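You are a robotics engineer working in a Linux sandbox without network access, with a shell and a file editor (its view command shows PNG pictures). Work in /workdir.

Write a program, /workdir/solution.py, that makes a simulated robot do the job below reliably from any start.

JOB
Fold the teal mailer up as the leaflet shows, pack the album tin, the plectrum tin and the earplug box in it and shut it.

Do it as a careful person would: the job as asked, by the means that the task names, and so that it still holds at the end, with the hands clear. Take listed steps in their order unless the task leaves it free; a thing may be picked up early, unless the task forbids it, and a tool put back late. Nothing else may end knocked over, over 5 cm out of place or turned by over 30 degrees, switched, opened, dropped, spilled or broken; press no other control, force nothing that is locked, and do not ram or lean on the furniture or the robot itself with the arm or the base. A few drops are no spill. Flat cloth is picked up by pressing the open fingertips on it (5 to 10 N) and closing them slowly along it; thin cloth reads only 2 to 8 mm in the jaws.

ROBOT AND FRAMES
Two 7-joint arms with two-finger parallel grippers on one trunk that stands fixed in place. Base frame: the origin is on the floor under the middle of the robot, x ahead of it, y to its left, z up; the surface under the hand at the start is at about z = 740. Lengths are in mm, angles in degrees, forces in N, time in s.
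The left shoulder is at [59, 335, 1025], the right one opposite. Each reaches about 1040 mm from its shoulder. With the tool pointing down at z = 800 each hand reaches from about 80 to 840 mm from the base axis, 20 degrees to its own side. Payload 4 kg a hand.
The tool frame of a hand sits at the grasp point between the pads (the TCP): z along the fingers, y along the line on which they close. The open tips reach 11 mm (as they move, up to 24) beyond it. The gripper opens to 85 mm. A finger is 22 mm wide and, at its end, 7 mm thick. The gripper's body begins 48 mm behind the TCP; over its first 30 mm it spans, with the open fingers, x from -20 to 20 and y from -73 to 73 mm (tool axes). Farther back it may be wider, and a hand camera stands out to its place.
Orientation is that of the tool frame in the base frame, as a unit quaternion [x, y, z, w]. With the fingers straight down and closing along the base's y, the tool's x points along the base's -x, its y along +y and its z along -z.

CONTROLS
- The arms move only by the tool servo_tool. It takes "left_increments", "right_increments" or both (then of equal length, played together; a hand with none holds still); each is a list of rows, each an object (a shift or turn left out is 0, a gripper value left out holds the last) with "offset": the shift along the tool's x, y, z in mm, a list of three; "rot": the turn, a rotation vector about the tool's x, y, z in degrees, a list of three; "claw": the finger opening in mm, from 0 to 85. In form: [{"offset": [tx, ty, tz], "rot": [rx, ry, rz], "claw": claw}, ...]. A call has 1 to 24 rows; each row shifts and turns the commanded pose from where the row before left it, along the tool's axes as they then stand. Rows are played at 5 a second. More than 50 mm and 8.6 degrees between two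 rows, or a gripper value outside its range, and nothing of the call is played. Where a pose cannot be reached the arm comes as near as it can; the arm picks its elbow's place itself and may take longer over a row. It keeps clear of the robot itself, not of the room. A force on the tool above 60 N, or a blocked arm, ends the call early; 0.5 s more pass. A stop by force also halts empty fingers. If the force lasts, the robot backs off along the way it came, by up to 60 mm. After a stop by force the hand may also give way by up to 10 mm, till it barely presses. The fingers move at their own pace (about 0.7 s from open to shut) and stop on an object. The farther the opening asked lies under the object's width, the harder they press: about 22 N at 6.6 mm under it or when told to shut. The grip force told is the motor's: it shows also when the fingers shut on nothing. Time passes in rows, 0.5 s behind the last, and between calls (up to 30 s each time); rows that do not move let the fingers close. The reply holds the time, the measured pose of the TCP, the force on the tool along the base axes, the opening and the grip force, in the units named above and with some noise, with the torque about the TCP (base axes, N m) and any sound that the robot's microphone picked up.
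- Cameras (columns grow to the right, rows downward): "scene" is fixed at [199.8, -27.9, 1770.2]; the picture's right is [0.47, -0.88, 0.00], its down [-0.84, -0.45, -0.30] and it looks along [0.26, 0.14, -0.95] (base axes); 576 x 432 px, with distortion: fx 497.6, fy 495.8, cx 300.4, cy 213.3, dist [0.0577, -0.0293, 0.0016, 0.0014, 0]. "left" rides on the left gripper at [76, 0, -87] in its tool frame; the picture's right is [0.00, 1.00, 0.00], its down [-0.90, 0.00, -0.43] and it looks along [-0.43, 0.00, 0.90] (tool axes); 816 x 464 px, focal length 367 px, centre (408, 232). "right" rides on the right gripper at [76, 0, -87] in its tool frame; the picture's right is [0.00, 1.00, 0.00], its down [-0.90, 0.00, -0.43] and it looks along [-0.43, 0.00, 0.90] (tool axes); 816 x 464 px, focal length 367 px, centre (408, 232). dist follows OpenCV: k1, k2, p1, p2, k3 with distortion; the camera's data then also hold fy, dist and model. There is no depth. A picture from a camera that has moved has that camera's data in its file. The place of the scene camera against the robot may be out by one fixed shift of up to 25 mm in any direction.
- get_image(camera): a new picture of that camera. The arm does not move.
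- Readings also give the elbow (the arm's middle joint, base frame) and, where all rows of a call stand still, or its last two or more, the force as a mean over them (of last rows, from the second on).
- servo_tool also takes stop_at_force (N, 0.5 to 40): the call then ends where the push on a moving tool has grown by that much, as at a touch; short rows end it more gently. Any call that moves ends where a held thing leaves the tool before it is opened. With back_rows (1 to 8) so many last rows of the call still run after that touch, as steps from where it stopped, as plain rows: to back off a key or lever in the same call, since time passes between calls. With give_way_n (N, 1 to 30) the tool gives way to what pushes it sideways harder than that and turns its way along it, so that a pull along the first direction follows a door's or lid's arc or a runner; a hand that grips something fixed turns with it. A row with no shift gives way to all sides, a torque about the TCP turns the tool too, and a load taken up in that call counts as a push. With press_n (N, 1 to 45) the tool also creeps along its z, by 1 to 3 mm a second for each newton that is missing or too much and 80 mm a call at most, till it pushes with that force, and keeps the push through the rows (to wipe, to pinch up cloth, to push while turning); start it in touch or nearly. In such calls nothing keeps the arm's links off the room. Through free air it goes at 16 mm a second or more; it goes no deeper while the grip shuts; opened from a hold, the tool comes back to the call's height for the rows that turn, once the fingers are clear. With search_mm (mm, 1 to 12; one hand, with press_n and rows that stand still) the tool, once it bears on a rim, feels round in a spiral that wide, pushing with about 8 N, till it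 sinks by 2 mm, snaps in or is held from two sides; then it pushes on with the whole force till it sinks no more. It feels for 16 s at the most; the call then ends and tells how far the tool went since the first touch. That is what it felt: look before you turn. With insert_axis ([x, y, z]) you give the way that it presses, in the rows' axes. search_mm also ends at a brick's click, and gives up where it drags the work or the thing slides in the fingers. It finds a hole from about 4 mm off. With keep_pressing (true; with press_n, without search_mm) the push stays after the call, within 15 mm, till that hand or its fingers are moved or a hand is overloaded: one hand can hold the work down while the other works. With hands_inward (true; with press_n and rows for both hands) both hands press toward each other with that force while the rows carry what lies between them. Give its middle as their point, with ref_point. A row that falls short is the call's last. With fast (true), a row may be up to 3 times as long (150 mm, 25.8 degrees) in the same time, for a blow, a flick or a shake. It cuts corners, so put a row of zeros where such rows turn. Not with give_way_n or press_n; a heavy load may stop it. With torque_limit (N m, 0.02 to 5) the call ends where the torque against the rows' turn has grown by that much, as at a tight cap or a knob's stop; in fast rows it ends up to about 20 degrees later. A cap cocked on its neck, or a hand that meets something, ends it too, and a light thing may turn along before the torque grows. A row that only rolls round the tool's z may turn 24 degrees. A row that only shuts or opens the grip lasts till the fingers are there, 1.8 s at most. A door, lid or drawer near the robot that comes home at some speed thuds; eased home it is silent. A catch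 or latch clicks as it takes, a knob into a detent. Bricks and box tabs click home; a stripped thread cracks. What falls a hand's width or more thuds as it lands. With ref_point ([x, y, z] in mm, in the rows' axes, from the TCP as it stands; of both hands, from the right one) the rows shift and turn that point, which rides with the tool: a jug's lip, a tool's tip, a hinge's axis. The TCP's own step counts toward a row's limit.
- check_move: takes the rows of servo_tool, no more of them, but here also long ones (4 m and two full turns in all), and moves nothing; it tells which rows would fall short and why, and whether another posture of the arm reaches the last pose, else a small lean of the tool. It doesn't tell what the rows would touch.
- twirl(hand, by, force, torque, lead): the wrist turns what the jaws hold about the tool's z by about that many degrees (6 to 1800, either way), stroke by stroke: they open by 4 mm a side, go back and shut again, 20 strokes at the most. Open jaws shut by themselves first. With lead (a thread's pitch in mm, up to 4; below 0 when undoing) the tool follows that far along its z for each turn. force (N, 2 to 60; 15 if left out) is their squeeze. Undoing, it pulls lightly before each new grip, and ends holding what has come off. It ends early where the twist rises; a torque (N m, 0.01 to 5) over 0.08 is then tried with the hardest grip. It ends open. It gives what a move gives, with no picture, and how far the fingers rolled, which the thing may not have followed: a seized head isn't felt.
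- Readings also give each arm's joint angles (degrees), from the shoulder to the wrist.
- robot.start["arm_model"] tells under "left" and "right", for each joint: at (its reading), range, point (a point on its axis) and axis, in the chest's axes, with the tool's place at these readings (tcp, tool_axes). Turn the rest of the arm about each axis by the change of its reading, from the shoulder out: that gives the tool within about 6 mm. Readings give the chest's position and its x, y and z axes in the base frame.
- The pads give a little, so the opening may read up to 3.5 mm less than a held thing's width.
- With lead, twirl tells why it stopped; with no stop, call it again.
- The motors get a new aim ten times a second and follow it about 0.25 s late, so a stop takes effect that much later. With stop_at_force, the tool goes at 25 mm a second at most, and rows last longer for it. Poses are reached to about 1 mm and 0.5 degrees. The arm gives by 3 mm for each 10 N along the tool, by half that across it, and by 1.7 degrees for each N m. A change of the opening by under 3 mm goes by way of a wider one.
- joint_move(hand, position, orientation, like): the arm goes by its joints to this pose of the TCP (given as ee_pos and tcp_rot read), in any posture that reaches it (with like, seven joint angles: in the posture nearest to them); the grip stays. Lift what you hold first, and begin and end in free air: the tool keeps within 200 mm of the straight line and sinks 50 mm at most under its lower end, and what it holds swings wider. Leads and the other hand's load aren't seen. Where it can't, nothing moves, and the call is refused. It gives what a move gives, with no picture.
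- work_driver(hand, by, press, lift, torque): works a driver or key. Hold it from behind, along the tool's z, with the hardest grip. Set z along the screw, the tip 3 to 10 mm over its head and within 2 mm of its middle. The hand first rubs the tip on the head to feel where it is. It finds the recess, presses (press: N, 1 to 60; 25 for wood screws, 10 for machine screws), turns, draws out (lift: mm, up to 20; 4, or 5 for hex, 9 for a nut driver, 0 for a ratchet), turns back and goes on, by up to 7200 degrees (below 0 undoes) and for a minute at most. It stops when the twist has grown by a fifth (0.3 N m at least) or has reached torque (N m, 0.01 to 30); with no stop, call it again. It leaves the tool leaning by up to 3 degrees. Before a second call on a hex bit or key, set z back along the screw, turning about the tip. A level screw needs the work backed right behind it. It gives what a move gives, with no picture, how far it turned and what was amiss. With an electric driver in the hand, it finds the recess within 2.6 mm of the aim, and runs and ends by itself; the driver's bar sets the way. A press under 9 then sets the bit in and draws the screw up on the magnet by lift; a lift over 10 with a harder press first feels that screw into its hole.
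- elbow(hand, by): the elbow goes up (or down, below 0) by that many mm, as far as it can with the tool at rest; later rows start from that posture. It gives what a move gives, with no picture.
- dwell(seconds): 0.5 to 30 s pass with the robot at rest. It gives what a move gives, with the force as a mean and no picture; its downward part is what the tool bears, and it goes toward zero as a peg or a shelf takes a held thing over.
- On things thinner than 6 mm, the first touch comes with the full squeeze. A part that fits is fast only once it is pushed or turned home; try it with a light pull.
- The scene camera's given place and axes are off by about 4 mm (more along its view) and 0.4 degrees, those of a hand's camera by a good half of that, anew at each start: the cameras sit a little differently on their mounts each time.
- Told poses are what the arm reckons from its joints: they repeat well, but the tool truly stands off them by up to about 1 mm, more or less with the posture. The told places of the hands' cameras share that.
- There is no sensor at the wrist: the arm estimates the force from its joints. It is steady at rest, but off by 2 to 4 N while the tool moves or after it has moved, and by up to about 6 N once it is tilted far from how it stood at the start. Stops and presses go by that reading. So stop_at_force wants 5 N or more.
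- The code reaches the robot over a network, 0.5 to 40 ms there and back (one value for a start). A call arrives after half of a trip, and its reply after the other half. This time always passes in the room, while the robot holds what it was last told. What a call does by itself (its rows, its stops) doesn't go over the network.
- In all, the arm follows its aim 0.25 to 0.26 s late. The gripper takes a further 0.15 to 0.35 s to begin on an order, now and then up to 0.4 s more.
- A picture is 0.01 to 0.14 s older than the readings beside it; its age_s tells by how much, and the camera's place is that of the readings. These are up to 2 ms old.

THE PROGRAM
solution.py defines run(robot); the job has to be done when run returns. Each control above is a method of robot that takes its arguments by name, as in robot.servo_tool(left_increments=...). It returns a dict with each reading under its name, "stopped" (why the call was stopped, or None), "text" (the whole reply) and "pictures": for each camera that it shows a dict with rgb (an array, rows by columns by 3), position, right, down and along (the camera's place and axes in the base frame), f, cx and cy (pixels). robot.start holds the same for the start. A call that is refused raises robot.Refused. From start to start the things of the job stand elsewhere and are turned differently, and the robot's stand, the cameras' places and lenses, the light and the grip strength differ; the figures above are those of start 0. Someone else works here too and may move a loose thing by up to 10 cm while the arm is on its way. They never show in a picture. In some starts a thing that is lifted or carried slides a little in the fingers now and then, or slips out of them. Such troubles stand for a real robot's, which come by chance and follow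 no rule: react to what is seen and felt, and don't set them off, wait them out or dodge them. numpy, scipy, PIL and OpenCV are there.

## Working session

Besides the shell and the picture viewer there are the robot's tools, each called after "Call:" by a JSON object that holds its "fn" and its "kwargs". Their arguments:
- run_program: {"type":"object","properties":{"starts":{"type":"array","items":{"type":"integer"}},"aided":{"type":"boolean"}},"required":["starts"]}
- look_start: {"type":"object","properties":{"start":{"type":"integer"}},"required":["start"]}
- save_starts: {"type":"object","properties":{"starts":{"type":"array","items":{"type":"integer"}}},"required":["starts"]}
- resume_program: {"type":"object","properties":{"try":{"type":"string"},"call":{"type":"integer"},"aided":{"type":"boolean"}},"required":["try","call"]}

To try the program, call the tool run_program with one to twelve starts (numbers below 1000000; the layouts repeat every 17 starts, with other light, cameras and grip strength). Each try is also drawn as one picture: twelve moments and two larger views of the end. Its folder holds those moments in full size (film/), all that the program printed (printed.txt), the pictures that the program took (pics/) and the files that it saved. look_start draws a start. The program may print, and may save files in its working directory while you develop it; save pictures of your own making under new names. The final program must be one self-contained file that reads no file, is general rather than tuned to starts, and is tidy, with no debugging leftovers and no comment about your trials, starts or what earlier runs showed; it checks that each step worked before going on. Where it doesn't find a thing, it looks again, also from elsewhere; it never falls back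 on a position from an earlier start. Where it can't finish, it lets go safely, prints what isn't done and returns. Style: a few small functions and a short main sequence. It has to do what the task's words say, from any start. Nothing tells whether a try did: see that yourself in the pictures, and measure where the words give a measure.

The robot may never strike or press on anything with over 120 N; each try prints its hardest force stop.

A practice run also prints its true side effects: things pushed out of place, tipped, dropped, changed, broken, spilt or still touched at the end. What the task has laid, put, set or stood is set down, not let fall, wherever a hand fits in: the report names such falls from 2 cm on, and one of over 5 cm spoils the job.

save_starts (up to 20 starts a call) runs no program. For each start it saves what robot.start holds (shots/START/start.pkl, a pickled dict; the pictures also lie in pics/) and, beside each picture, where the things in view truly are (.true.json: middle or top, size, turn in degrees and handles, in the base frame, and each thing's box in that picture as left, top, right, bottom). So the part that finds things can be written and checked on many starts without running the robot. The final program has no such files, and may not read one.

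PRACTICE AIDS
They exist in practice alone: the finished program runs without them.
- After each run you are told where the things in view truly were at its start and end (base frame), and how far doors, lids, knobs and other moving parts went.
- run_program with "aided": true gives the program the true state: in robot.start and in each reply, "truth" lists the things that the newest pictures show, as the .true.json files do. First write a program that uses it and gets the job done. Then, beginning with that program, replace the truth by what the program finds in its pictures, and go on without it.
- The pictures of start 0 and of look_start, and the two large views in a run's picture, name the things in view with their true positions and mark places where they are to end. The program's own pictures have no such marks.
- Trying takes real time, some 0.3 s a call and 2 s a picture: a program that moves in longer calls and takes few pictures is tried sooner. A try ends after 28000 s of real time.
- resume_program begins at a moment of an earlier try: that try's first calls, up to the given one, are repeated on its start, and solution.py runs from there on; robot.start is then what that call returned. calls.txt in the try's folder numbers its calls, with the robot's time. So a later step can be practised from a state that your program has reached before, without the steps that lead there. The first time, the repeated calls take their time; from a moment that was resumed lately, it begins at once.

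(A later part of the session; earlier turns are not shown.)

Call:
{"fn": "run_program", "kwargs": {"starts": [218,1002,1006,1008,1029,1040,1063,1074,1121,1130,1131,1146], "aided": true}}

```text
start 218: the program ran to its end; ended at 652 s after 281 calls; force stops 0; side effects: none; picture: runs/058_start218/film.png
truly, at the start (base frame, mm): teal mailer middle [419.0, 101.0, 741.0], turned -69.0 degrees; album tin middle [312.0, 439.0, 748.0], turned -102.0 degrees; teal mailer inside top [422.0, 103.0, 743.0], turned -69.0 degrees; plectrum tin middle [548.0, 483.0, 748.0], turned -34.0 degrees; earplug box middle [374.0, -169.0, 748.0], turned -41.0 degrees; teal mailer front wall middle [335.0, 69.0, 741.0], turned to 0.0 degrees (shut 90.0, open 0.0); teal mailer right front ear middle [374.0, -27.0, 741.0], turned to -0.0 degrees (shut 90.0, open 0.0); teal mailer right outer wall middle [461.0, -10.0, 741.0], turned to -0.0 degrees (shut 90.0, open 0.0); teal mailer right wall top middle [475.0, -46.0, 741.0], turned to 0.0 degrees (shut 90.0, open 0.0); teal mailer left front ear middle [299.0, 167.0, 741.0], turned to -0.0 degrees (shut 90.0, open 0.0); teal mailer right inner wall middle [489.0, -82.0, 741.0], turned to 0.0 degrees (shut 90.0, open 0.0); teal mailer back wall middle [502.0, 133.0, 741.0], turned to -0.0 degrees (shut 90.0, open 0.0); teal mailer right back ear middle [538.0, 36.0, 741.0], turned to 0.0 degrees (shut 90.0, open 0.0); teal mailer left outer wall middle [376.0, 212.0, 741.0], turned to -0.0 degrees (shut 90.0, open 0.0); teal mailer left back ear middle [464.0, 230.0, 741.0], turned to 0.0 degrees (shut 90.0, open 0.0); teal mailer left wall top middle [362.0, 249.0, 741.0], turned to 0.0 degrees (shut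 90.0, open 0.0)
truly, at the end (base frame, mm): teal mailer middle [479.0, 100.0, 741.0], turned -92.0 degrees; album tin middle [483.0, 99.0, 751.0], turned 178.0 degrees; earplug box middle [485.0, 99.0, 783.0], turned -2.0 degrees; teal mailer right wall top middle [476.0, 20.0, 812.0], turned to 91.6 degrees (shut 90.0, open 0.0); teal mailer right outer wall middle [476.0, 17.0, 777.0], turned to 89.6 degrees (shut 90.0, open 0.0); teal mailer left wall top middle [482.0, 180.0, 812.0], turned to 92.3 degrees (shut 90.0, open 0.0); teal mailer right inner wall middle [477.0, 24.0, 777.0], turned to 87.8 degrees (shut 90.0, open 0.0); teal mailer right lid wing middle [479.0, 28.0, 784.0], turned to 90.7 degrees (shut 90.0, open 0.0); teal mailer right front ear middle [444.0, 21.0, 777.0], turned to 89.5 degrees (shut 90.0, open 0.0); teal mailer left lid wing middle [484.0, 171.0, 784.0], turned to 91.2 degrees (shut 90.0, open 0.0); teal mailer left outer wall middle [483.0, 184.0, 777.0], turned to 89.6 degrees (shut 90.0, open 0.0); teal mailer left inner wall middle [482.0, 176.0, 777.0], turned to 87.1 degrees (shut 90.0, open 0.0); teal mailer left front ear middle [450.0, 181.0, 777.0], turned to 89.5 degrees (shut 90.0, open 0.0); teal mailer lid middle [480.0, 100.0, 810.0], turned to 91.4 degrees (shut 90.0, open 0.0); key switch middle [487.0, -395.0, 754.0], turned -90.0 degrees; key switch middle [437.0, -395.0, 754.0], turned -90.0 degrees
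truly, parts that move: teal mailer front wall turns from 90 (shut) to 0 (open) degrees: 0 at the start, 0 to 151 on the way, 86 at the end; teal mailer right front ear turns from 90 (shut) to 0 (open) degrees: -0 at the start, -36.8 to 147.3 on the way, 89.5 at the end; teal mailer right outer wall turns from 90 (shut) to 0 (open) degrees: -0 at the start, -0 to 90.3 on the way, 89.6 at the end; teal mailer right wall top turns from 90 (shut) to 0 (open) degrees: 0 at the start, 0 to 99.2 on the way, 91.6 at the end; teal mailer left front ear turns from 90 (shut) to 0 (open) degrees: -0 at the start, -36.8 to 152.6 on the way, 89.5 at the end; teal mailer right inner wall turns from 90 (shut) to 0 (open) degrees: 0 at the start, 0 to 110.2 on the way, 87.8 at the end; teal mailer back wall turns from 90 (shut) to 0 (open) degrees: -0 at the start, -0 to 91.1 on the way, 91.1 at the end; teal mailer right back ear turns from 90 (shut) to 0 (open) degrees: 0 at the start, -25.5 to 149.4 on the way, 89.5 at the end
The mailer is folded, packed and shut.

start 1002: the program ran to its end; ended at 669 s after 301 calls; force stops 0; side effects: none; picture: runs/058_start1002/film.png
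truly, at the start (base frame, mm): teal mailer middle [573.0, -48.0, 741.0], turned -132.0 degrees; album tin middle [450.0, 226.0, 748.0], turned -22.0 degrees; teal mailer inside top [576.0, -51.0, 743.0], turned -132.0 degrees; plectrum tin middle [824.0, 260.0, 748.0], turned -117.0 degrees; earplug box middle [601.0, -357.0, 748.0], turned 41.0 degrees; teal mailer right inner wall middle [441.0, -193.0, 741.0], turned to 0.0 degrees (shut 90.0, open 0.0); teal mailer right wall top middle [467.0, -165.0, 741.0], turned to 0.0 degrees (shut 90.0, open 0.0); teal mailer right back ear middle [568.0, -184.0, 741.0], turned to 0.0 degrees (shut 90.0, open 0.0); teal mailer right outer wall middle [493.0, -136.0, 741.0], turned to -0.0 degrees (shut 90.0, open 0.0); teal mailer left front ear middle [578.0, 88.0, 741.0], turned to -0.0 degrees (shut 90.0, open 0.0); teal mailer right lid wing middle [638.0, -240.0, 741.0], turned to 0.0 degrees (shut 90.0, open 0.0); teal mailer right front ear middle [438.0, -65.0, 741.0], turned to -0.0 degrees (shut 90.0, open 0.0); teal mailer front wall middle [507.0, 12.0, 741.0], turned to 0.0 degrees (shut 90.0, open 0.0); teal mailer back wall middle [639.0, -109.0, 741.0], turned to -0.0 degrees (shut 90.0, open 0.0); teal mailer lid middle [704.0, -168.0, 741.0], turned to -0.0 degrees (shut 90.0, open 0.0); teal mailer left wall top middle [680.0, 68.0, 741.0], turned to 0.0 degrees (shut 90.0, open 0.0)
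truly, at the end (base frame, mm): teal mailer middle [529.0, 1.0, 741.0], turned -90.0 degrees; album tin middle [538.0, -1.0, 751.0], turned 0.0 degrees; earplug box middle [530.0, 0.0, 783.0], turned -180.0 degrees; teal mailer right wall top middle [530.0, -79.0, 812.0], turned to 93.1 degrees (shut 90.0, open 0.0); teal mailer right outer wall middle [530.0, -82.0, 777.0], turned to 89.6 degrees (shut 90.0, open 0.0); teal mailer right front ear middle [499.0, -79.0, 776.0], turned to 89.5 degrees (shut 90.0, open 0.0); teal mailer right inner wall middle [530.0, -75.0, 777.0], turned to 86.3 degrees (shut 90.0, open 0.0); teal mailer left wall top middle [529.0, 81.0, 812.0], turned to 92.4 degrees (shut 90.0, open 0.0); teal mailer right lid wing middle [532.0, -69.0, 784.0], turned to 94.2 degrees (shut 90.0, open 0.0); teal mailer left lid wing middle [531.0, 72.0, 784.0], turned to 92.6 degrees (shut 90.0, open 0.0); teal mailer left outer wall middle [529.0, 85.0, 777.0], turned to 89.6 degrees (shut 90.0, open 0.0); teal mailer left inner wall middle [529.0, 77.0, 777.0], turned to 87.0 degrees (shut 90.0, open 0.0); teal mailer lid middle [530.0, 1.0, 810.0], turned to 91.4 degrees (shut 90.0, open 0.0); teal mailer back wall middle [583.0, 1.0, 777.0], turned to 91.1 degrees (shut 90.0, open 0.0); teal mailer tuck flap middle [478.0, 1.0, 776.0], turned to 88.2 degrees (shut 90.0, open 0.0); teal mailer front wall middle [475.0, 1.0, 777.0], turned to 89.2 degrees (shut 90.0, open 0.0)
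truly, parts that move: teal mailer right inner wall turns from 90 (shut) to 0 (open) degrees: 0 at the start, 0 to 107.5 on the way, 86.3 at the end; teal mailer right wall top turns from 90 (shut) to 0 (open) degrees: 0 at the start, -0.1 to 97.4 on the way, 93.1 at the end; teal mailer right back ear turns from 90 (shut) to 0 (open) degrees: 0 at the start, -28.2 to 152.6 on the way, 89.5 at the end; teal mailer right outer wall turns from 90 (shut) to 0 (open) degrees: -0 at the start, -0.1 to 90.3 on the way, 89.6 at the end; teal mailer left front ear turns from 90 (shut) to 0 (open) degrees: -0 at the start, -29.4 to 151.4 on the way, 89.5 at the end; teal mailer right lid wing turns from 90 (shut) to 0 (open) degrees: 0 at the start, -2.5 to 161.3 on the way, 94.2 at the end; teal mailer right front ear turns from 90 (shut) to 0 (open) degrees: -0 at the start, -29.4 to 146.8 on the way, 89.5 at the end; teal mailer front wall turns from 90 (shut) to 0 (open) degrees: 0 at the start, 0 to 149.2 on the way, 89.2 at the end
The mailer is folded, packed and shut.

start 1006: the program ran to its end; ended at 709 s after 308 calls; force stops 0; side effects: none; picture: runs/058_start1006/film.png
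truly, at the start (base frame, mm): teal mailer middle [430.0, 30.0, 741.0], turned -63.0 degrees; album tin middle [358.0, 331.0, 748.0], turned -90.0 degrees; teal mailer inside top [434.0, 32.0, 743.0], turned -63.0 degrees; plectrum tin middle [478.0, 287.0, 748.0], turned 80.0 degrees; earplug box middle [456.0, -297.0, 748.0], turned -91.0 degrees; teal mailer right inner wall middle [520.0, -144.0, 741.0], turned to 0.0 degrees (shut 90.0, open 0.0); teal mailer right wall top middle [503.0, -110.0, 741.0], turned to 0.0 degrees (shut 90.0, open 0.0); teal mailer right outer wall middle [485.0, -76.0, 741.0], turned to -0.0 degrees (shut 90.0, open 0.0); teal mailer right back ear middle [556.0, -22.0, 741.0], turned to 0.0 degrees (shut 90.0, open 0.0); teal mailer right front ear middle [400.0, -103.0, 741.0], turned to -0.0 degrees (shut 90.0, open 0.0); leaflet middle [798.0, -107.0, 873.0], turned -95.0 degrees; teal mailer right lid wing middle [632.0, 24.0, 741.0], turned to 0.0 degrees (shut 90.0, open 0.0); teal mailer left lid wing middle [542.0, 199.0, 741.0], turned to 0.0 degrees (shut 90.0, open 0.0); teal mailer back wall middle [510.0, 71.0, 741.0], turned to -0.0 degrees (shut 90.0, open 0.0); teal mailer front wall middle [351.0, -11.0, 741.0], turned to 0.0 degrees (shut 90.0, open 0.0); teal mailer left back ear middle [461.0, 163.0, 741.0], turned to 0.0 degrees (shut 90.0, open 0.0)
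truly, at the end (base frame, mm): teal mailer middle [481.0, -4.0, 741.0], turned -90.0 degrees; album tin middle [485.0, -5.0, 751.0], turned 179.0 degrees; plectrum tin middle [487.0, -4.0, 767.0], turned 0.0 degrees; earplug box middle [486.0, -7.0, 783.0], turned 0.0 degrees; teal mailer right wall top middle [482.0, -84.0, 813.0], turned to 89.1 degrees (shut 90.0, open 0.0); teal mailer right outer wall middle [482.0, -88.0, 777.0], turned to 89.6 degrees (shut 90.0, open 0.0); teal mailer right front ear middle [449.0, -84.0, 777.0], turned to 89.5 degrees (shut 90.0, open 0.0); teal mailer left wall top middle [481.0, 76.0, 812.0], turned to 92.3 degrees (shut 90.0, open 0.0); teal mailer right inner wall middle [482.0, -80.0, 778.0], turned to 90.3 degrees (shut 90.0, open 0.0); teal mailer right lid wing middle [483.0, -76.0, 784.0], turned to 90.9 degrees (shut 90.0, open 0.0); teal mailer left lid wing middle [483.0, 67.0, 784.0], turned to 92.8 degrees (shut 90.0, open 0.0); teal mailer left outer wall middle [481.0, 79.0, 777.0], turned to 89.6 degrees (shut 90.0, open 0.0); teal mailer left inner wall middle [481.0, 72.0, 777.0], turned to 87.2 degrees (shut 90.0, open 0.0); teal mailer left front ear middle [449.0, 76.0, 777.0], turned to 89.5 degrees (shut 90.0, open 0.0); teal mailer lid middle [482.0, -4.0, 810.0], turned to 91.3 degrees (shut 90.0, open 0.0); key switch middle [387.0, -495.0, 754.0], turned -90.0 degrees
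truly, parts that move: teal mailer right inner wall turns from 90 (shut) to 0 (open) degrees: 0 at the start, 0 to 109.3 on the way, 90.3 at the end; teal mailer right wall top turns from 90 (shut) to 0 (open) degrees: 0 at the start, -0.1 to 97.7 on the way, 89.1 at the end; teal mailer right outer wall turns from 90 (shut) to 0 (open) degrees: -0 at the start, -0.6 to 90.3 on the way, 89.6 at the end; teal mailer right back ear turns from 90 (shut) to 0 (open) degrees: 0 at the start, -39.1 to 148.9 on the way, 89.5 at the end; teal mailer right front ear turns from 90 (shut) to 0 (open) degrees: -0 at the start, -44 to 142.5 on the way, 89.5 at the end; teal mailer right lid wing turns from 90 (shut) to 0 (open) degrees: 0 at the start, -2 to 157.9 on the way, 90.9 at the end; teal mailer left lid wing turns from 90 (shut) to 0 (open) degrees: 0 at the start, 0 to 160.6 on the way, 92.8 at the end; teal mailer back wall turns from 90 (shut) to 0 (open) degrees: -0 at the start, -0 to 91.1 on the way, 91.1 at the end
The mailer is folded, packed and shut.

start 1008: the program ran to its end; ended at 741 s after 311 calls; force stops 0; side effects: none; picture: runs/058_start1008/film.png
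truly, at the start (base frame, mm): teal mailer middle [606.0, 44.0, 741.0], turned 84.0 degrees; album tin middle [472.0, 372.0, 748.0], turned -73.0 degrees; teal mailer inside top [602.0, 45.0, 743.0], turned 84.0 degrees; plectrum tin middle [631.0, 377.0, 748.0], turned 129.0 degrees; earplug box middle [405.0, -175.0, 748.0], turned -42.0 degrees; teal mailer left back ear middle [509.0, -51.0, 741.0], turned to 0.0 degrees (shut 90.0, open 0.0); teal mailer left wall top middle [591.0, -113.0, 741.0], turned to 0.0 degrees (shut 90.0, open 0.0); teal mailer left outer wall middle [595.0, -74.0, 741.0], turned to -0.0 degrees (shut 90.0, open 0.0); teal mailer left inner wall middle [587.0, -151.0, 741.0], turned to 0.0 degrees (shut 90.0, open 0.0); teal mailer left lid wing middle [421.0, -36.0, 741.0], turned to 0.0 degrees (shut 90.0, open 0.0); teal mailer right inner wall middle [625.0, 240.0, 741.0], turned to 0.0 degrees (shut 90.0, open 0.0); teal mailer left front ear middle [684.0, -68.0, 741.0], turned to -0.0 degrees (shut 90.0, open 0.0); teal mailer back wall middle [517.0, 53.0, 741.0], turned to -0.0 degrees (shut 90.0, open 0.0); teal mailer right wall top middle [622.0, 202.0, 741.0], turned to 0.0 degrees (shut 90.0, open 0.0); teal mailer right back ear middle [529.0, 156.0, 741.0], turned to 0.0 degrees (shut 90.0, open 0.0); teal mailer lid middle [430.0, 62.0, 741.0], turned to -0.0 degrees (shut 90.0, open 0.0)
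truly, at the end (base frame, mm): teal mailer middle [486.0, 101.0, 741.0], turned -88.0 degrees; album tin middle [496.0, 102.0, 751.0], turned -178.0 degrees; earplug box middle [445.0, 98.0, 776.0], turned -165.0 degrees; teal mailer right wall top middle [488.0, 21.0, 812.0], turned to 92.5 degrees (shut 90.0, open 0.0); teal mailer right outer wall middle [489.0, 18.0, 777.0], turned to 89.6 degrees (shut 90.0, open 0.0); teal mailer right front ear middle [456.0, 20.0, 777.0], turned to 89.5 degrees (shut 90.0, open 0.0); teal mailer right inner wall middle [488.0, 25.0, 777.0], turned to 86.9 degrees (shut 90.0, open 0.0); teal mailer left wall top middle [484.0, 181.0, 812.0], turned to 92.4 degrees (shut 90.0, open 0.0); teal mailer right lid wing middle [489.0, 31.0, 786.0], turned to 94.4 degrees (shut 90.0, open 0.0); teal mailer left lid wing middle [485.0, 171.0, 786.0], turned to 94.0 degrees (shut 90.0, open 0.0); teal mailer left outer wall middle [484.0, 185.0, 777.0], turned to 89.6 degrees (shut 90.0, open 0.0); teal mailer left inner wall middle [484.0, 178.0, 777.0], turned to 87.0 degrees (shut 90.0, open 0.0); teal mailer left front ear middle [452.0, 180.0, 777.0], turned to 89.5 degrees (shut 90.0, open 0.0); teal mailer lid middle [487.0, 101.0, 812.0], turned to 89.8 degrees (shut 90.0, open 0.0); teal mailer tuck flap middle [435.0, 100.0, 779.0], turned to 89.6 degrees (shut 90.0, open 0.0); teal mailer back wall middle [540.0, 103.0, 777.0], turned to 91.0 degrees (shut 90.0, open 0.0)
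truly, parts that move: teal mailer left back ear turns from 90 (shut) to 0 (open) degrees: 0 at the start, -33 to 151.7 on the way, 89.5 at the end; teal mailer left wall top turns from 90 (shut) to 0 (open) degrees: 0 at the start, -0.9 to 99.1 on the way, 92.4 at the end; teal mailer left outer wall turns from 90 (shut) to 0 (open) degrees: -0 at the start, -0.8 to 90.3 on the way, 89.6 at the end; teal mailer left inner wall turns from 90 (shut) to 0 (open) degrees: 0 at the start, 0 to 108.8 on the way, 87 at the end; teal mailer left lid wing turns from 90 (shut) to 0 (open) degrees: 0 at the start, 0 to 161.9 on the way, 94 at the end; teal mailer right inner wall turns from 90 (shut) to 0 (open) degrees: 0 at the start, 0 to 109.3 on the way, 86.9 at the end; teal mailer left front ear turns from 90 (shut) to 0 (open) degrees: -0 at the start, -27.9 to 153.1 on the way, 89.5 at the end; teal mailer back wall turns from 90 (shut) to 0 (open) degrees: -0 at the start, -0 to 91.1 on the way, 91 at the end
The mailer is folded, packed and shut.

start 1029: the program ran to its end; ended at 687 s after 309 calls; force stops 0; side effects: none; picture: runs/058_start1029/film.png
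truly, at the start (base frame, mm): teal mailer middle [462.0, -98.0, 741.0], turned -19.0 degrees; album tin middle [393.0, 206.0, 748.0], turned 103.0 degrees; teal mailer inside top [464.0, -95.0, 743.0], turned -19.0 degrees; plectrum tin middle [335.0, 76.0, 748.0], turned -109.0 degrees; earplug box middle [350.0, -295.0, 748.0], turned 144.0 degrees; teal mailer right front ear middle [533.0, -215.0, 741.0], turned to -0.0 degrees (shut 90.0, open 0.0); teal mailer front wall middle [434.0, -183.0, 741.0], turned to 0.0 degrees (shut 90.0, open 0.0); teal mailer right outer wall middle [575.0, -136.0, 741.0], turned to -0.0 degrees (shut 90.0, open 0.0); teal mailer right wall top middle [612.0, -149.0, 741.0], turned to 0.0 degrees (shut 90.0, open 0.0); teal mailer left lid wing middle [426.0, 101.0, 741.0], turned to 0.0 degrees (shut 90.0, open 0.0); teal mailer left front ear middle [336.0, -148.0, 741.0], turned to -0.0 degrees (shut 90.0, open 0.0); teal mailer right inner wall middle [648.0, -161.0, 741.0], turned to 0.0 degrees (shut 90.0, open 0.0); teal mailer lid middle [519.0, 70.0, 741.0], turned to -0.0 degrees (shut 90.0, open 0.0); teal mailer left back ear middle [392.0, 18.0, 741.0], turned to 0.0 degrees (shut 90.0, open 0.0); teal mailer tuck flap middle [546.0, 149.0, 741.0], turned to -0.0 degrees (shut 90.0, open 0.0); teal mailer back wall middle [491.0, -13.0, 741.0], turned to -0.0 degrees (shut 90.0, open 0.0)
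truly, at the end (base frame, mm): teal mailer middle [483.0, 7.0, 741.0], turned -92.0 degrees; album tin middle [490.0, 7.0, 751.0], turned -2.0 degrees; earplug box middle [488.0, 6.0, 783.0], turned 178.0 degrees; teal mailer right wall top middle [481.0, -73.0, 812.0], turned to 92.5 degrees (shut 90.0, open 0.0); teal mailer right outer wall middle [480.0, -77.0, 777.0], turned to 89.6 degrees (shut 90.0, open 0.0); teal mailer left wall top middle [486.0, 87.0, 812.0], turned to 92.7 degrees (shut 90.0, open 0.0); teal mailer right inner wall middle [481.0, -70.0, 777.0], turned to 86.9 degrees (shut 90.0, open 0.0); teal mailer right front ear middle [450.0, -72.0, 776.0], turned to 89.5 degrees (shut 90.0, open 0.0); teal mailer right lid wing middle [483.0, -64.0, 784.0], turned to 92.3 degrees (shut 90.0, open 0.0); teal mailer left lid wing middle [488.0, 77.0, 784.0], turned to 93.4 degrees (shut 90.0, open 0.0); teal mailer left outer wall middle [486.0, 90.0, 777.0], turned to 89.6 degrees (shut 90.0, open 0.0); teal mailer left inner wall middle [486.0, 83.0, 777.0], turned to 86.7 degrees (shut 90.0, open 0.0); teal mailer lid middle [484.0, 7.0, 810.0], turned to 91.6 degrees (shut 90.0, open 0.0); key switch middle [437.0, -495.0, 754.0], turned -90.0 degrees; pink knob middle [572.0, -485.0, 748.0], turned 90.0 degrees; teal mailer back wall middle [537.0, 5.0, 777.0], turned to 90.8 degrees (shut 90.0, open 0.0)
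truly, parts that move: teal mailer right front ear turns from 90 (shut) to 0 (open) degrees: -0 at the start, -35.3 to 145.4 on the way, 89.5 at the end; teal mailer front wall turns from 90 (shut) to 0 (open) degrees: 0 at the start, 0 to 150.7 on the way, 89.5 at the end; teal mailer right outer wall turns from 90 (shut) to 0 (open) degrees: -0 at the start, -0 to 90.3 on the way, 89.6 at the end; teal mailer right wall top turns from 90 (shut) to 0 (open) degrees: 0 at the start, 0 to 96.2 on the way, 92.5 at the end; teal mailer left lid wing turns from 90 (shut) to 0 (open) degrees: 0 at the start, 0 to 162.4 on the way, 93.4 at the end; teal mailer left front ear turns from 90 (shut) to 0 (open) degrees: -0 at the start, -35.3 to 147.3 on the way, 89.5 at the end; teal mailer right inner wall turns from 90 (shut) to 0 (open) degrees: 0 at the start, 0 to 109.2 on the way, 86.9 at the end; teal mailer lid turns from 90 (shut) to 0 (open) degrees: -0 at the start, -54 to 91.8 on the way, 91.6 at the end
The mailer is folded, packed and shut.

start 1040: the program ran to its end; ended at 662 s after 291 calls; force stops 0; side effects: none; picture: runs/058_start1040/film.png
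truly, at the start (base frame, mm): teal mailer middle [430.0, 30.0, 741.0], turned -63.0 degrees; album tin middle [358.0, 331.0, 748.0], turned -90.0 degrees; teal mailer inside top [434.0, 32.0, 743.0], turned -63.0 degrees; plectrum tin middle [478.0, 287.0, 748.0], turned 80.0 degrees; earplug box middle [456.0, -297.0, 748.0], turned -91.0 degrees; teal mailer left lid wing middle [542.0, 198.0, 741.0], turned to 0.0 degrees (shut 90.0, open 0.0); teal mailer left back ear middle [461.0, 163.0, 741.0], turned to 0.0 degrees (shut 90.0, open 0.0); teal mailer left inner wall middle [340.0, 204.0, 741.0], turned to 0.0 degrees (shut 90.0, open 0.0); teal mailer left wall top middle [358.0, 170.0, 741.0], turned to 0.0 degrees (shut 90.0, open 0.0); teal mailer right front ear middle [400.0, -103.0, 741.0], turned to -0.0 degrees (shut 90.0, open 0.0); teal mailer right wall top middle [503.0, -110.0, 741.0], turned to 0.0 degrees (shut 90.0, open 0.0); teal mailer right inner wall middle [520.0, -144.0, 741.0], turned to 0.0 degrees (shut 90.0, open 0.0); teal mailer right outer wall middle [485.0, -76.0, 741.0], turned to -0.0 degrees (shut 90.0, open 0.0); teal mailer left outer wall middle [376.0, 136.0, 741.0], turned to -0.0 degrees (shut 90.0, open 0.0); teal mailer front wall middle [351.0, -11.0, 741.0], turned to 0.0 degrees (shut 90.0, open 0.0); teal mailer lid middle [588.0, 111.0, 741.0], turned to -0.0 degrees (shut 90.0, open 0.0)
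truly, at the end (base frame, mm): teal mailer middle [482.0, 6.0, 741.0], turned -90.0 degrees; album tin middle [487.0, 6.0, 751.0], turned -180.0 degrees; earplug box middle [486.0, 4.0, 783.0], turned 0.0 degrees; teal mailer right wall top middle [482.0, -75.0, 812.0], turned to 93.0 degrees (shut 90.0, open 0.0); teal mailer right outer wall middle [482.0, -78.0, 777.0], turned to 89.6 degrees (shut 90.0, open 0.0); teal mailer right front ear middle [450.0, -75.0, 777.0], turned to 89.5 degrees (shut 90.0, open 0.0); teal mailer right inner wall middle [482.0, -71.0, 777.0], turned to 86.4 degrees (shut 90.0, open 0.0); teal mailer right lid wing middle [484.0, -65.0, 784.0], turned to 93.3 degrees (shut 90.0, open 0.0); teal mailer left wall top middle [482.0, 86.0, 812.0], turned to 91.9 degrees (shut 90.0, open 0.0); teal mailer left lid wing middle [484.0, 76.0, 784.0], turned to 92.7 degrees (shut 90.0, open 0.0); teal mailer left outer wall middle [482.0, 89.0, 777.0], turned to 89.6 degrees (shut 90.0, open 0.0); teal mailer left inner wall middle [482.0, 82.0, 777.0], turned to 87.5 degrees (shut 90.0, open 0.0); teal mailer left front ear middle [450.0, 86.0, 777.0], turned to 89.5 degrees (shut 90.0, open 0.0); teal mailer lid middle [482.0, 6.0, 810.0], turned to 91.4 degrees (shut 90.0, open 0.0); key switch middle [437.0, -495.0, 754.0], turned -90.0 degrees; teal mailer back wall middle [536.0, 6.0, 777.0], turned to 91.1 degrees (shut 90.0, open 0.0)
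truly, parts that move: teal mailer left lid wing turns from 90 (shut) to 0 (open) degrees: 0 at the start, 0 to 160.2 on the way, 92.7 at the end; teal mailer left back ear turns from 90 (shut) to 0 (open) degrees: 0 at the start, -38.3 to 151.1 on the way, 89.5 at the end; teal mailer left inner wall turns from 90 (shut) to 0 (open) degrees: 0 at the start, 0 to 108.8 on the way, 87.5 at the end; teal mailer left wall top turns from 90 (shut) to 0 (open) degrees: 0 at the start, -1 to 99.2 on the way, 91.9 at the end; teal mailer right front ear turns from 90 (shut) to 0 (open) degrees: -0 at the start, -43 to 145 on the way, 89.5 at the end; teal mailer right wall top turns from 90 (shut) to 0 (open) degrees: 0 at the start, -0.1 to 99.1 on the way, 93 at the end; teal mailer right inner wall turns from 90 (shut) to 0 (open) degrees: 0 at the start, -0.1 to 110 on the way, 86.4 at the end; teal mailer right outer wall turns from 90 (shut) to 0 (open) degrees: -0 at the start, -0.8 to 90.3 on the way, 89.6 at the end
The mailer is folded, packed and shut.

start 1063: the program ran to its end; ended at 687 s after 316 calls; force stops 0; side effects: none; picture: runs/058_start1063/film.png
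truly, at the start (base frame, mm): teal mailer middle [462.0, -98.0, 741.0], turned -19.0 degrees; album tin middle [393.0, 206.0, 748.0], turned 103.0 degrees; teal mailer inside top [464.0, -95.0, 743.0], turned -19.0 degrees; plectrum tin middle [335.0, 76.0, 748.0], turned -109.0 degrees; earplug box middle [350.0, -295.0, 748.0], turned 144.0 degrees; teal mailer right front ear middle [532.0, -215.0, 741.0], turned to -0.0 degrees (shut 90.0, open 0.0); teal mailer front wall middle [434.0, -183.0, 741.0], turned to 0.0 degrees (shut 90.0, open 0.0); teal mailer right outer wall middle [575.0, -137.0, 741.0], turned to -0.0 degrees (shut 90.0, open 0.0); teal mailer tuck flap middle [546.0, 149.0, 741.0], turned to -0.0 degrees (shut 90.0, open 0.0); teal mailer right wall top middle [612.0, -149.0, 741.0], turned to 0.0 degrees (shut 90.0, open 0.0); teal mailer lid middle [519.0, 70.0, 741.0], turned to -0.0 degrees (shut 90.0, open 0.0); teal mailer left front ear middle [336.0, -149.0, 741.0], turned to -0.0 degrees (shut 90.0, open 0.0); teal mailer left lid wing middle [426.0, 101.0, 741.0], turned to 0.0 degrees (shut 90.0, open 0.0); teal mailer right inner wall middle [648.0, -161.0, 741.0], turned to 0.0 degrees (shut 90.0, open 0.0); teal mailer right lid wing middle [612.0, 38.0, 741.0], turned to 0.0 degrees (shut 90.0, open 0.0); key switch middle [487.0, -495.0, 754.0], turned -90.0 degrees
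truly, at the end (base frame, mm): teal mailer middle [485.0, 7.0, 741.0], turned -90.0 degrees; album tin middle [489.0, 7.0, 751.0], turned 0.0 degrees; earplug box middle [488.0, 8.0, 783.0], turned 179.0 degrees; teal mailer right wall top middle [484.0, -73.0, 812.0], turned to 93.0 degrees (shut 90.0, open 0.0); teal mailer right outer wall middle [484.0, -77.0, 777.0], turned to 89.6 degrees (shut 90.0, open 0.0); teal mailer right inner wall middle [484.0, -69.0, 777.0], turned to 86.4 degrees (shut 90.0, open 0.0); teal mailer right front ear middle [454.0, -73.0, 776.0], turned to 89.5 degrees (shut 90.0, open 0.0); teal mailer left wall top middle [485.0, 87.0, 812.0], turned to 92.6 degrees (shut 90.0, open 0.0); teal mailer right lid wing middle [486.0, -63.0, 784.0], turned to 93.6 degrees (shut 90.0, open 0.0); teal mailer left lid wing middle [487.0, 77.0, 784.0], turned to 94.1 degrees (shut 90.0, open 0.0); teal mailer left outer wall middle [485.0, 90.0, 777.0], turned to 89.6 degrees (shut 90.0, open 0.0); teal mailer left inner wall middle [485.0, 83.0, 777.0], turned to 86.9 degrees (shut 90.0, open 0.0); teal mailer lid middle [485.0, 7.0, 810.0], turned to 91.3 degrees (shut 90.0, open 0.0); key switch middle [437.0, -495.0, 754.0], turned -90.0 degrees; teal mailer back wall middle [538.0, 7.0, 777.0], turned to 91.0 degrees (shut 90.0, open 0.0); teal mailer tuck flap middle [433.0, 7.0, 776.0], turned to 88.3 degrees (shut 90.0, open 0.0)
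truly, parts that move: teal mailer right front ear turns from 90 (shut) to 0 (open) degrees: -0 at the start, -27.8 to 146.3 on the way, 89.5 at the end; teal mailer front wall turns from 90 (shut) to 0 (open) degrees: 0 at the start, 0 to 148.7 on the way, 89.3 at the end; teal mailer right outer wall turns from 90 (shut) to 0 (open) degrees: -0 at the start, -0.7 to 90.3 on the way, 89.6 at the end; teal mailer tuck flap turns from 90 (shut) to 0 (open) degrees: -0 at the start, -0 to 116 on the way, 88.3 at the end; teal mailer right wall top turns from 90 (shut) to 0 (open) degrees: 0 at the start, 0 to 97.1 on the way, 93 at the end; teal mailer lid turns from 90 (shut) to 0 (open) degrees: -0 at the start, -54.4 to 91.5 on the way, 91.3 at the end; teal mailer left front ear turns from 90 (shut) to 0 (open) degrees: -0 at the start, -27.8 to 149.1 on the way, 89.5 at the end; teal mailer left lid wing turns from 90 (shut) to 0 (open) degrees: 0 at the start, 0 to 162.1 on the way, 94.1 at the end
The mailer is folded, packed and shut.

start 1074: the program ran to its end; ended at 666 s after 298 calls; force stops 0; side effects: none; picture: runs/058_start1074/film.png
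truly, at the start (base frame, mm): teal mailer middle [430.0, 30.0, 741.0], turned -63.0 degrees; album tin middle [358.0, 331.0, 748.0], turned -90.0 degrees; teal mailer inside top [434.0, 32.0, 743.0], turned -63.0 degrees; plectrum tin middle [478.0, 287.0, 748.0], turned 80.0 degrees; earplug box middle [456.0, -297.0, 748.0], turned -91.0 degrees; teal mailer right inner wall middle [520.0, -144.0, 741.0], turned to 0.0 degrees (shut 90.0, open 0.0); teal mailer right wall top middle [503.0, -110.0, 741.0], turned to 0.0 degrees (shut 90.0, open 0.0); teal mailer right outer wall middle [485.0, -76.0, 741.0], turned to -0.0 degrees (shut 90.0, open 0.0); teal mailer right front ear middle [400.0, -103.0, 741.0], turned to -0.0 degrees (shut 90.0, open 0.0); teal mailer left lid wing middle [542.0, 199.0, 741.0], turned to 0.0 degrees (shut 90.0, open 0.0); teal mailer right back ear middle [556.0, -22.0, 741.0], turned to 0.0 degrees (shut 90.0, open 0.0); teal mailer left back ear middle [461.0, 163.0, 741.0], turned to 0.0 degrees (shut 90.0, open 0.0); leaflet middle [798.0, -107.0, 873.0], turned -95.0 degrees; teal mailer tuck flap middle [662.0, 150.0, 741.0], turned to -0.0 degrees (shut 90.0, open 0.0); teal mailer lid middle [588.0, 112.0, 741.0], turned to -0.0 degrees (shut 90.0, open 0.0); teal mailer right lid wing middle [632.0, 24.0, 741.0], turned to 0.0 degrees (shut 90.0, open 0.0)
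truly, at the end (base frame, mm): teal mailer middle [481.0, 5.0, 741.0], turned -90.0 degrees; album tin middle [480.0, 4.0, 751.0], turned -180.0 degrees; earplug box middle [483.0, 4.0, 783.0], turned 0.0 degrees; teal mailer right wall top middle [481.0, -76.0, 812.0], turned to 92.9 degrees (shut 90.0, open 0.0); teal mailer right outer wall middle [481.0, -79.0, 777.0], turned to 89.6 degrees (shut 90.0, open 0.0); teal mailer right front ear middle [450.0, -76.0, 776.0], turned to 89.5 degrees (shut 90.0, open 0.0); teal mailer right inner wall middle [481.0, -72.0, 777.0], turned to 86.5 degrees (shut 90.0, open 0.0); teal mailer right lid wing middle [483.0, -66.0, 784.0], turned to 93.3 degrees (shut 90.0, open 0.0); teal mailer left wall top middle [480.0, 85.0, 812.0], turned to 92.4 degrees (shut 90.0, open 0.0); teal mailer left lid wing middle [482.0, 75.0, 784.0], turned to 93.4 degrees (shut 90.0, open 0.0); teal mailer left outer wall middle [480.0, 88.0, 777.0], turned to 89.6 degrees (shut 90.0, open 0.0); teal mailer left inner wall middle [480.0, 81.0, 777.0], turned to 87.0 degrees (shut 90.0, open 0.0); teal mailer lid middle [481.0, 5.0, 810.0], turned to 91.3 degrees (shut 90.0, open 0.0); pink knob middle [522.0, -485.0, 748.0], turned 90.0 degrees; key switch middle [437.0, -495.0, 754.0], turned -90.0 degrees; teal mailer back wall middle [534.0, 5.0, 777.0], turned to 91.1 degrees (shut 90.0, open 0.0)
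truly, parts that move: teal mailer right inner wall turns from 90 (shut) to 0 (open) degrees: 0 at the start, 0 to 108.5 on the way, 86.5 at the end; teal mailer right wall top turns from 90 (shut) to 0 (open) degrees: 0 at the start, -0.1 to 96.4 on the way, 92.9 at the end; teal mailer right outer wall turns from 90 (shut) to 0 (open) degrees: -0 at the start, -0.9 to 90.4 on the way, 89.6 at the end; teal mailer right front ear turns from 90 (shut) to 0 (open) degrees: -0 at the start, -36.9 to 145.4 on the way, 89.5 at the end; teal mailer left lid wing turns from 90 (shut) to 0 (open) degrees: 0 at the start, 0 to 160.9 on the way, 93.4 at the end; teal mailer right back ear turns from 90 (shut) to 0 (open) degrees: 0 at the start, -36.7 to 152.7 on the way, 89.5 at the end; teal mailer left back ear turns from 90 (shut) to 0 (open) degrees: 0 at the start, -36.7 to 148.4 on the way, 89.5 at the end; teal mailer tuck flap turns from 90 (shut) to 0 (open) degrees: -0 at the start, -0 to 112.1 on the way, 88.3 at the end
The mailer is folded, packed and shut.

start 1121: the program ran to its end; ended at 669 s after 302 calls; force stops 0; side effects: none; picture: runs/058_start1121/film.png
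truly, at the start (base frame, mm): teal mailer middle [573.0, -48.0, 741.0], turned -132.0 degrees; album tin middle [450.0, 226.0, 748.0], turned -22.0 degrees; teal mailer inside top [576.0, -51.0, 743.0], turned -132.0 degrees; plectrum tin middle [824.0, 260.0, 748.0], turned -117.0 degrees; earplug box middle [601.0, -357.0, 748.0], turned 41.0 degrees; teal mailer right wall top middle [467.0, -165.0, 741.0], turned to 0.0 degrees (shut 90.0, open 0.0); teal mailer right inner wall middle [441.0, -193.0, 741.0], turned to 0.0 degrees (shut 90.0, open 0.0); teal mailer right back ear middle [568.0, -184.0, 741.0], turned to 0.0 degrees (shut 90.0, open 0.0); teal mailer right outer wall middle [493.0, -136.0, 741.0], turned to -0.0 degrees (shut 90.0, open 0.0); teal mailer left front ear middle [578.0, 88.0, 741.0], turned to -0.0 degrees (shut 90.0, open 0.0); teal mailer right lid wing middle [638.0, -240.0, 741.0], turned to 0.0 degrees (shut 90.0, open 0.0); teal mailer right front ear middle [438.0, -65.0, 741.0], turned to -0.0 degrees (shut 90.0, open 0.0); teal mailer back wall middle [639.0, -109.0, 741.0], turned to -0.0 degrees (shut 90.0, open 0.0); teal mailer front wall middle [507.0, 12.0, 741.0], turned to 0.0 degrees (shut 90.0, open 0.0); teal mailer lid middle [704.0, -168.0, 741.0], turned to -0.0 degrees (shut 90.0, open 0.0); teal mailer left outer wall middle [653.0, 40.0, 741.0], turned to -0.0 degrees (shut 90.0, open 0.0)
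truly, at the end (base frame, mm): teal mailer middle [540.0, 6.0, 741.0], turned -89.0 degrees; album tin middle [544.0, 7.0, 751.0], turned 1.0 degrees; earplug box middle [548.0, 7.0, 783.0], turned -179.0 degrees; teal mailer right wall top middle [542.0, -74.0, 813.0], turned to 88.7 degrees (shut 90.0, open 0.0); teal mailer right outer wall middle [543.0, -77.0, 777.0], turned to 89.6 degrees (shut 90.0, open 0.0); teal mailer right front ear middle [512.0, -74.0, 776.0], turned to 89.5 degrees (shut 90.0, open 0.0); teal mailer right inner wall middle [542.0, -70.0, 778.0], turned to 90.7 degrees (shut 90.0, open 0.0); teal mailer left wall top middle [538.0, 87.0, 812.0], turned to 92.6 degrees (shut 90.0, open 0.0); teal mailer right lid wing middle [544.0, -64.0, 784.0], turned to 93.4 degrees (shut 90.0, open 0.0); teal mailer left lid wing middle [541.0, 77.0, 784.0], turned to 93.6 degrees (shut 90.0, open 0.0); teal mailer left outer wall middle [538.0, 90.0, 777.0], turned to 89.6 degrees (shut 90.0, open 0.0); teal mailer left inner wall middle [539.0, 83.0, 777.0], turned to 86.8 degrees (shut 90.0, open 0.0); teal mailer lid middle [541.0, 6.0, 810.0], turned to 91.4 degrees (shut 90.0, open 0.0); teal mailer back wall middle [594.0, 8.0, 777.0], turned to 91.1 degrees (shut 90.0, open 0.0); teal mailer tuck flap middle [489.0, 5.0, 776.0], turned to 88.2 degrees (shut 90.0, open 0.0); teal mailer front wall middle [486.0, 5.0, 777.0], turned to 89.2 degrees (shut 90.0, open 0.0)
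truly, parts that move: teal mailer right wall top turns from 90 (shut) to 0 (open) degrees: 0 at the start, -0.1 to 92.5 on the way, 88.7 at the end; teal mailer right inner wall turns from 90 (shut) to 0 (open) degrees: 0 at the start, 0 to 105.9 on the way, 90.7 at the end; teal mailer right back ear turns from 90 (shut) to 0 (open) degrees: 0 at the start, -31.3 to 156.4 on the way, 89.5 at the end; teal mailer right outer wall turns from 90 (shut) to 0 (open) degrees: -0 at the start, -0.9 to 90.3 on the way, 89.6 at the end; teal mailer left front ear turns from 90 (shut) to 0 (open) degrees: -0 at the start, -26.4 to 149.6 on the way, 89.5 at the end; teal mailer right lid wing turns from 90 (shut) to 0 (open) degrees: 0 at the start, -2.7 to 160.7 on the way, 93.4 at the end; teal mailer right front ear turns from 90 (shut) to 0 (open) degrees: -0 at the start, -26.4 to 145.5 on the way, 89.5 at the end; teal mailer back wall turns from 90 (shut) to 0 (open) degrees: -0 at the start, -0 to 91.1 on the way, 91.1 at the end
The mailer is folded, packed and shut.

start 1130: the program ran to its end; ended at 770 s after 351 calls; force stops 0; side effects: none; picture: runs/058_start1130/film.png
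truly, at the start (base frame, mm): teal mailer middle [582.0, -85.0, 741.0], turned -123.0 degrees; album tin middle [542.0, 204.0, 748.0], turned 69.0 degrees; teal mailer inside top [586.0, -87.0, 743.0], turned -123.0 degrees; plectrum tin middle [664.0, 210.0, 748.0], turned 39.0 degrees; earplug box middle [548.0, -362.0, 748.0], turned 49.0 degrees; teal mailer right wall top middle [497.0, -218.0, 741.0], turned to 0.0 degrees (shut 90.0, open 0.0); teal mailer right inner wall middle [476.0, -250.0, 741.0], turned to 0.0 degrees (shut 90.0, open 0.0); teal mailer right outer wall middle [518.0, -185.0, 741.0], turned to -0.0 degrees (shut 90.0, open 0.0); teal mailer right back ear middle [600.0, -220.0, 741.0], turned to 0.0 degrees (shut 90.0, open 0.0); teal mailer right front ear middle [452.0, -125.0, 741.0], turned to -0.0 degrees (shut 90.0, open 0.0); teal mailer left front ear middle [565.0, 50.0, 741.0], turned to -0.0 degrees (shut 90.0, open 0.0); teal mailer back wall middle [658.0, -134.0, 741.0], turned to -0.0 degrees (shut 90.0, open 0.0); teal mailer front wall middle [507.0, -37.0, 741.0], turned to 0.0 degrees (shut 90.0, open 0.0); teal mailer right lid wing middle [678.0, -264.0, 741.0], turned to 0.0 degrees (shut 90.0, open 0.0); teal mailer lid middle [731.0, -181.0, 741.0], turned to -0.0 degrees (shut 90.0, open 0.0); teal mailer left outer wall middle [647.0, 15.0, 741.0], turned to -0.0 degrees (shut 90.0, open 0.0)
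truly, at the end (base frame, mm): teal mailer middle [527.0, -59.0, 741.0], turned -90.0 degrees; album tin middle [531.0, -60.0, 751.0], turned 0.0 degrees; earplug box middle [529.0, -59.0, 783.0], turned 180.0 degrees; teal mailer right wall top middle [526.0, -139.0, 813.0], turned to 89.7 degrees (shut 90.0, open 0.0); teal mailer right outer wall middle [526.0, -143.0, 777.0], turned to 89.6 degrees (shut 90.0, open 0.0); teal mailer right inner wall middle [526.0, -136.0, 778.0], turned to 89.7 degrees (shut 90.0, open 0.0); teal mailer right front ear middle [496.0, -139.0, 776.0], turned to 89.5 degrees (shut 90.0, open 0.0); teal mailer left wall top middle [527.0, 21.0, 812.0], turned to 92.2 degrees (shut 90.0, open 0.0); teal mailer right lid wing middle [529.0, -130.0, 784.0], turned to 93.3 degrees (shut 90.0, open 0.0); teal mailer left lid wing middle [530.0, 11.0, 784.0], turned to 93.6 degrees (shut 90.0, open 0.0); teal mailer left outer wall middle [527.0, 24.0, 777.0], turned to 89.6 degrees (shut 90.0, open 0.0); teal mailer left inner wall middle [527.0, 17.0, 777.0], turned to 87.2 degrees (shut 90.0, open 0.0); teal mailer lid middle [528.0, -59.0, 810.0], turned to 92.0 degrees (shut 90.0, open 0.0); teal mailer back wall middle [580.0, -60.0, 777.0], turned to 90.5 degrees (shut 90.0, open 0.0); teal mailer tuck flap middle [476.0, -59.0, 776.0], turned to 87.6 degrees (shut 90.0, open 0.0); teal mailer front wall middle [473.0, -59.0, 777.0], turned to 89.8 degrees (shut 90.0, open 0.0)
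truly, parts that move: teal mailer right wall top turns from 90 (shut) to 0 (open) degrees: 0 at the start, -0.1 to 94.7 on the way, 89.7 at the end; teal mailer right inner wall turns from 90 (shut) to 0 (open) degrees: 0 at the start, 0 to 107.6 on the way, 89.7 at the end; teal mailer right outer wall turns from 90 (shut) to 0 (open) degrees: -0 at the start, -0 to 90.4 on the way, 89.6 at the end; teal mailer right back ear turns from 90 (shut) to 0 (open) degrees: 0 at the start, -27.8 to 154.4 on the way, 89.5 at the end; teal mailer right front ear turns from 90 (shut) to 0 (open) degrees: -0 at the start, -28.8 to 146.7 on the way, 89.5 at the end; teal mailer left front ear turns from 90 (shut) to 0 (open) degrees: -0 at the start, -28.8 to 150.4 on the way, 89.5 at the end; teal mailer back wall turns from 90 (shut) to 0 (open) degrees: -0 at the start, -0 to 90.5 on the way, 90.5 at the end; teal mailer front wall turns from 90 (shut) to 0 (open) degrees: 0 at the start, -0.1 to 149 on the way, 89.8 at the end
Could not pack the plectrum tin: the plectrum tin did not get into the mailer.
The mailer is folded, packed and shut.

start 1131: the program ran to its end; ended at 699 s after 315 calls; force stops 0; side effects: none; picture: runs/058_start1131/film.png
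truly, at the start (base frame, mm): teal mailer middle [462.0, -98.0, 741.0], turned -19.0 degrees; album tin middle [393.0, 206.0, 748.0], turned 103.0 degrees; teal mailer inside top [464.0, -95.0, 743.0], turned -19.0 degrees; plectrum tin middle [335.0, 76.0, 748.0], turned -109.0 degrees; earplug box middle [350.0, -295.0, 748.0], turned 144.0 degrees; teal mailer right front ear middle [533.0, -215.0, 741.0], turned to -0.0 degrees (shut 90.0, open 0.0); teal mailer tuck flap middle [546.0, 149.0, 741.0], turned to -0.0 degrees (shut 90.0, open 0.0); teal mailer lid middle [519.0, 70.0, 741.0], turned to -0.0 degrees (shut 90.0, open 0.0); teal mailer left lid wing middle [426.0, 101.0, 741.0], turned to 0.0 degrees (shut 90.0, open 0.0); pink knob middle [572.0, -485.0, 748.0], turned 90.0 degrees; key switch middle [487.0, -495.0, 754.0], turned -90.0 degrees; teal mailer front wall middle [434.0, -183.0, 741.0], turned to 0.0 degrees (shut 90.0, open 0.0); teal mailer right lid wing middle [612.0, 38.0, 741.0], turned to 0.0 degrees (shut 90.0, open 0.0); teal mailer right wall top middle [612.0, -149.0, 741.0], turned to 0.0 degrees (shut 90.0, open 0.0); teal mailer right outer wall middle [575.0, -136.0, 741.0], turned to -0.0 degrees (shut 90.0, open 0.0); key switch middle [437.0, -495.0, 754.0], turned -90.0 degrees
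truly, at the end (base frame, mm): teal mailer middle [487.0, -1.0, 741.0], turned -89.0 degrees; album tin middle [490.0, -3.0, 751.0], turned 1.0 degrees; earplug box middle [490.0, -3.0, 783.0], turned -180.0 degrees; teal mailer right wall top middle [487.0, -81.0, 813.0], turned to 89.5 degrees (shut 90.0, open 0.0); teal mailer right outer wall middle [488.0, -84.0, 777.0], turned to 89.6 degrees (shut 90.0, open 0.0); teal mailer right front ear middle [458.0, -81.0, 775.0], turned to 89.5 degrees (shut 90.0, open 0.0); teal mailer right inner wall middle [487.0, -77.0, 778.0], turned to 89.9 degrees (shut 90.0, open 0.0); teal mailer left wall top middle [486.0, 79.0, 812.0], turned to 92.4 degrees (shut 90.0, open 0.0); teal mailer right lid wing middle [490.0, -71.0, 784.0], turned to 92.9 degrees (shut 90.0, open 0.0); teal mailer left lid wing middle [489.0, 70.0, 784.0], turned to 92.9 degrees (shut 90.0, open 0.0); teal mailer left outer wall middle [486.0, 83.0, 777.0], turned to 89.6 degrees (shut 90.0, open 0.0); teal mailer left inner wall middle [486.0, 76.0, 777.0], turned to 87.1 degrees (shut 90.0, open 0.0); teal mailer lid middle [488.0, -1.0, 810.0], turned to 92.4 degrees (shut 90.0, open 0.0); key switch middle [487.0, -495.0, 754.0], turned -90.0 degrees; key switch middle [437.0, -495.0, 754.0], turned -90.0 degrees; teal mailer back wall middle [541.0, 0.0, 777.0], turned to 90.1 degrees (shut 90.0, open 0.0)
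truly, parts that move: teal mailer right front ear turns from 90 (shut) to 0 (open) degrees: -0 at the start, -29 to 143.8 on the way, 89.5 at the end; teal mailer tuck flap turns from 90 (shut) to 0 (open) degrees: -0 at the start, -0 to 113.9 on the way, 87.2 at the end; teal mailer lid turns from 90 (shut) to 0 (open) degrees: -0 at the start, -56.2 to 92.5 on the way, 92.4 at the end; teal mailer left lid wing turns from 90 (shut) to 0 (open) degrees: 0 at the start, 0 to 161.6 on the way, 92.9 at the end; teal mailer front wall turns from 90 (shut) to 0 (open) degrees: 0 at the start, 0 to 149.1 on the way, 90.2 at the end; teal mailer right lid wing turns from 90 (shut) to 0 (open) degrees: 0 at the start, -1.8 to 160.2 on the way, 92.9 at the end; teal mailer right wall top turns from 90 (shut) to 0 (open) degrees: 0 at the start, -0.1 to 94.6 on the way, 89.5 at the end; teal mailer right outer wall turns from 90 (shut) to 0 (open) degrees: -0 at the start, -0.4 to 90.4 on the way, 89.6 at the end
The mailer is folded, packed and shut.

start 1146: the program ran to its end; ended at 799 s after 345 calls; force stops 0; side effects: none; picture: runs/058_start1146/film.png
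truly, at the start (base frame, mm): teal mailer middle [434.0, -39.0, 741.0], turned 46.0 degrees; album tin middle [405.0, 269.0, 748.0], turned -169.0 degrees; teal mailer inside top [431.0, -36.0, 743.0], turned 46.0 degrees; plectrum tin middle [475.0, 370.0, 748.0], turned 67.0 degrees; earplug box middle [523.0, -268.0, 748.0], turned -65.0 degrees; teal mailer front wall middle [499.0, -100.0, 741.0], turned to 0.0 degrees (shut 90.0, open 0.0); teal mailer left front ear middle [426.0, -175.0, 741.0], turned to -0.0 degrees (shut 90.0, open 0.0); teal mailer right front ear middle [570.0, -24.0, 741.0], turned to -0.0 degrees (shut 90.0, open 0.0); teal mailer left outer wall middle [352.0, -125.0, 741.0], turned to -0.0 degrees (shut 90.0, open 0.0); teal mailer left wall top middle [325.0, -153.0, 741.0], turned to 0.0 degrees (shut 90.0, open 0.0); leaflet middle [792.0, -137.0, 873.0], turned -107.0 degrees; teal mailer left inner wall middle [299.0, -181.0, 741.0], turned to 0.0 degrees (shut 90.0, open 0.0); teal mailer right outer wall middle [516.0, 47.0, 741.0], turned to -0.0 degrees (shut 90.0, open 0.0); teal mailer back wall middle [369.0, 23.0, 741.0], turned to -0.0 degrees (shut 90.0, open 0.0); teal mailer left back ear middle [299.0, -53.0, 741.0], turned to 0.0 degrees (shut 90.0, open 0.0); teal mailer right wall top middle [543.0, 76.0, 741.0], turned to 0.0 degrees (shut 90.0, open 0.0)
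truly, at the end (base frame, mm): teal mailer middle [482.0, 2.0, 741.0], turned -90.0 degrees; album tin middle [486.0, 3.0, 751.0], turned -180.0 degrees; earplug box middle [487.0, 2.0, 783.0], turned 0.0 degrees; teal mailer right wall top middle [483.0, -78.0, 812.0], turned to 92.7 degrees (shut 90.0, open 0.0); teal mailer right outer wall middle [483.0, -81.0, 777.0], turned to 89.6 degrees (shut 90.0, open 0.0); teal mailer right front ear middle [450.0, -78.0, 777.0], turned to 89.4 degrees (shut 90.0, open 0.0); teal mailer right inner wall middle [483.0, -74.0, 777.0], turned to 86.7 degrees (shut 90.0, open 0.0); teal mailer left wall top middle [482.0, 83.0, 812.0], turned to 92.2 degrees (shut 90.0, open 0.0); teal mailer right lid wing middle [486.0, -68.0, 784.0], turned to 93.1 degrees (shut 90.0, open 0.0); teal mailer left lid wing middle [486.0, 73.0, 784.0], turned to 93.6 degrees (shut 90.0, open 0.0); teal mailer left outer wall middle [482.0, 86.0, 777.0], turned to 89.6 degrees (shut 90.0, open 0.0); teal mailer left inner wall middle [482.0, 79.0, 777.0], turned to 87.2 degrees (shut 90.0, open 0.0); teal mailer left front ear middle [449.0, 82.0, 777.0], turned to 89.5 degrees (shut 90.0, open 0.0); teal mailer lid middle [484.0, 2.0, 810.0], turned to 92.8 degrees (shut 90.0, open 0.0); teal mailer back wall middle [537.0, 3.0, 777.0], turned to 89.5 degrees (shut 90.0, open 0.0); teal mailer tuck flap middle [432.0, 2.0, 776.0], turned to 86.6 degrees (shut 90.0, open 0.0)
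truly, parts that move: teal mailer front wall turns from 90 (shut) to 0 (open) degrees: 0 at the start, 0 to 153.3 on the way, 85.7 at the end; teal mailer left front ear turns from 90 (shut) to 0 (open) degrees: -0 at the start, -44 to 151.2 on the way, 89.5 at the end; teal mailer right front ear turns from 90 (shut) to 0 (open) degrees: -0 at the start, -44 to 144.3 on the way, 89.4 at the end; teal mailer left outer wall turns from 90 (shut) to 0 (open) degrees: -0 at the start, -1 to 90.4 on the way, 89.6 at the end; teal mailer left wall top turns from 90 (shut) to 0 (open) degrees: 0 at the start, -1 to 97.7 on the way, 92.2 at the end; teal mailer left inner wall turns from 90 (shut) to 0 (open) degrees: 0 at the start, 0 to 108.5 on the way, 87.2 at the end; teal mailer right outer wall turns from 90 (shut) to 0 (open) degrees: -0 at the start, -0.6 to 90.3 on the way, 89.6 at the end; teal mailer back wall turns from 90 (shut) to 0 (open) degrees: -0 at the start, -0 to 89.5 on the way, 89.5 at the end
Could not fold the back wall up: the lid did not come up.
The mailer is folded, packed and shut.
```

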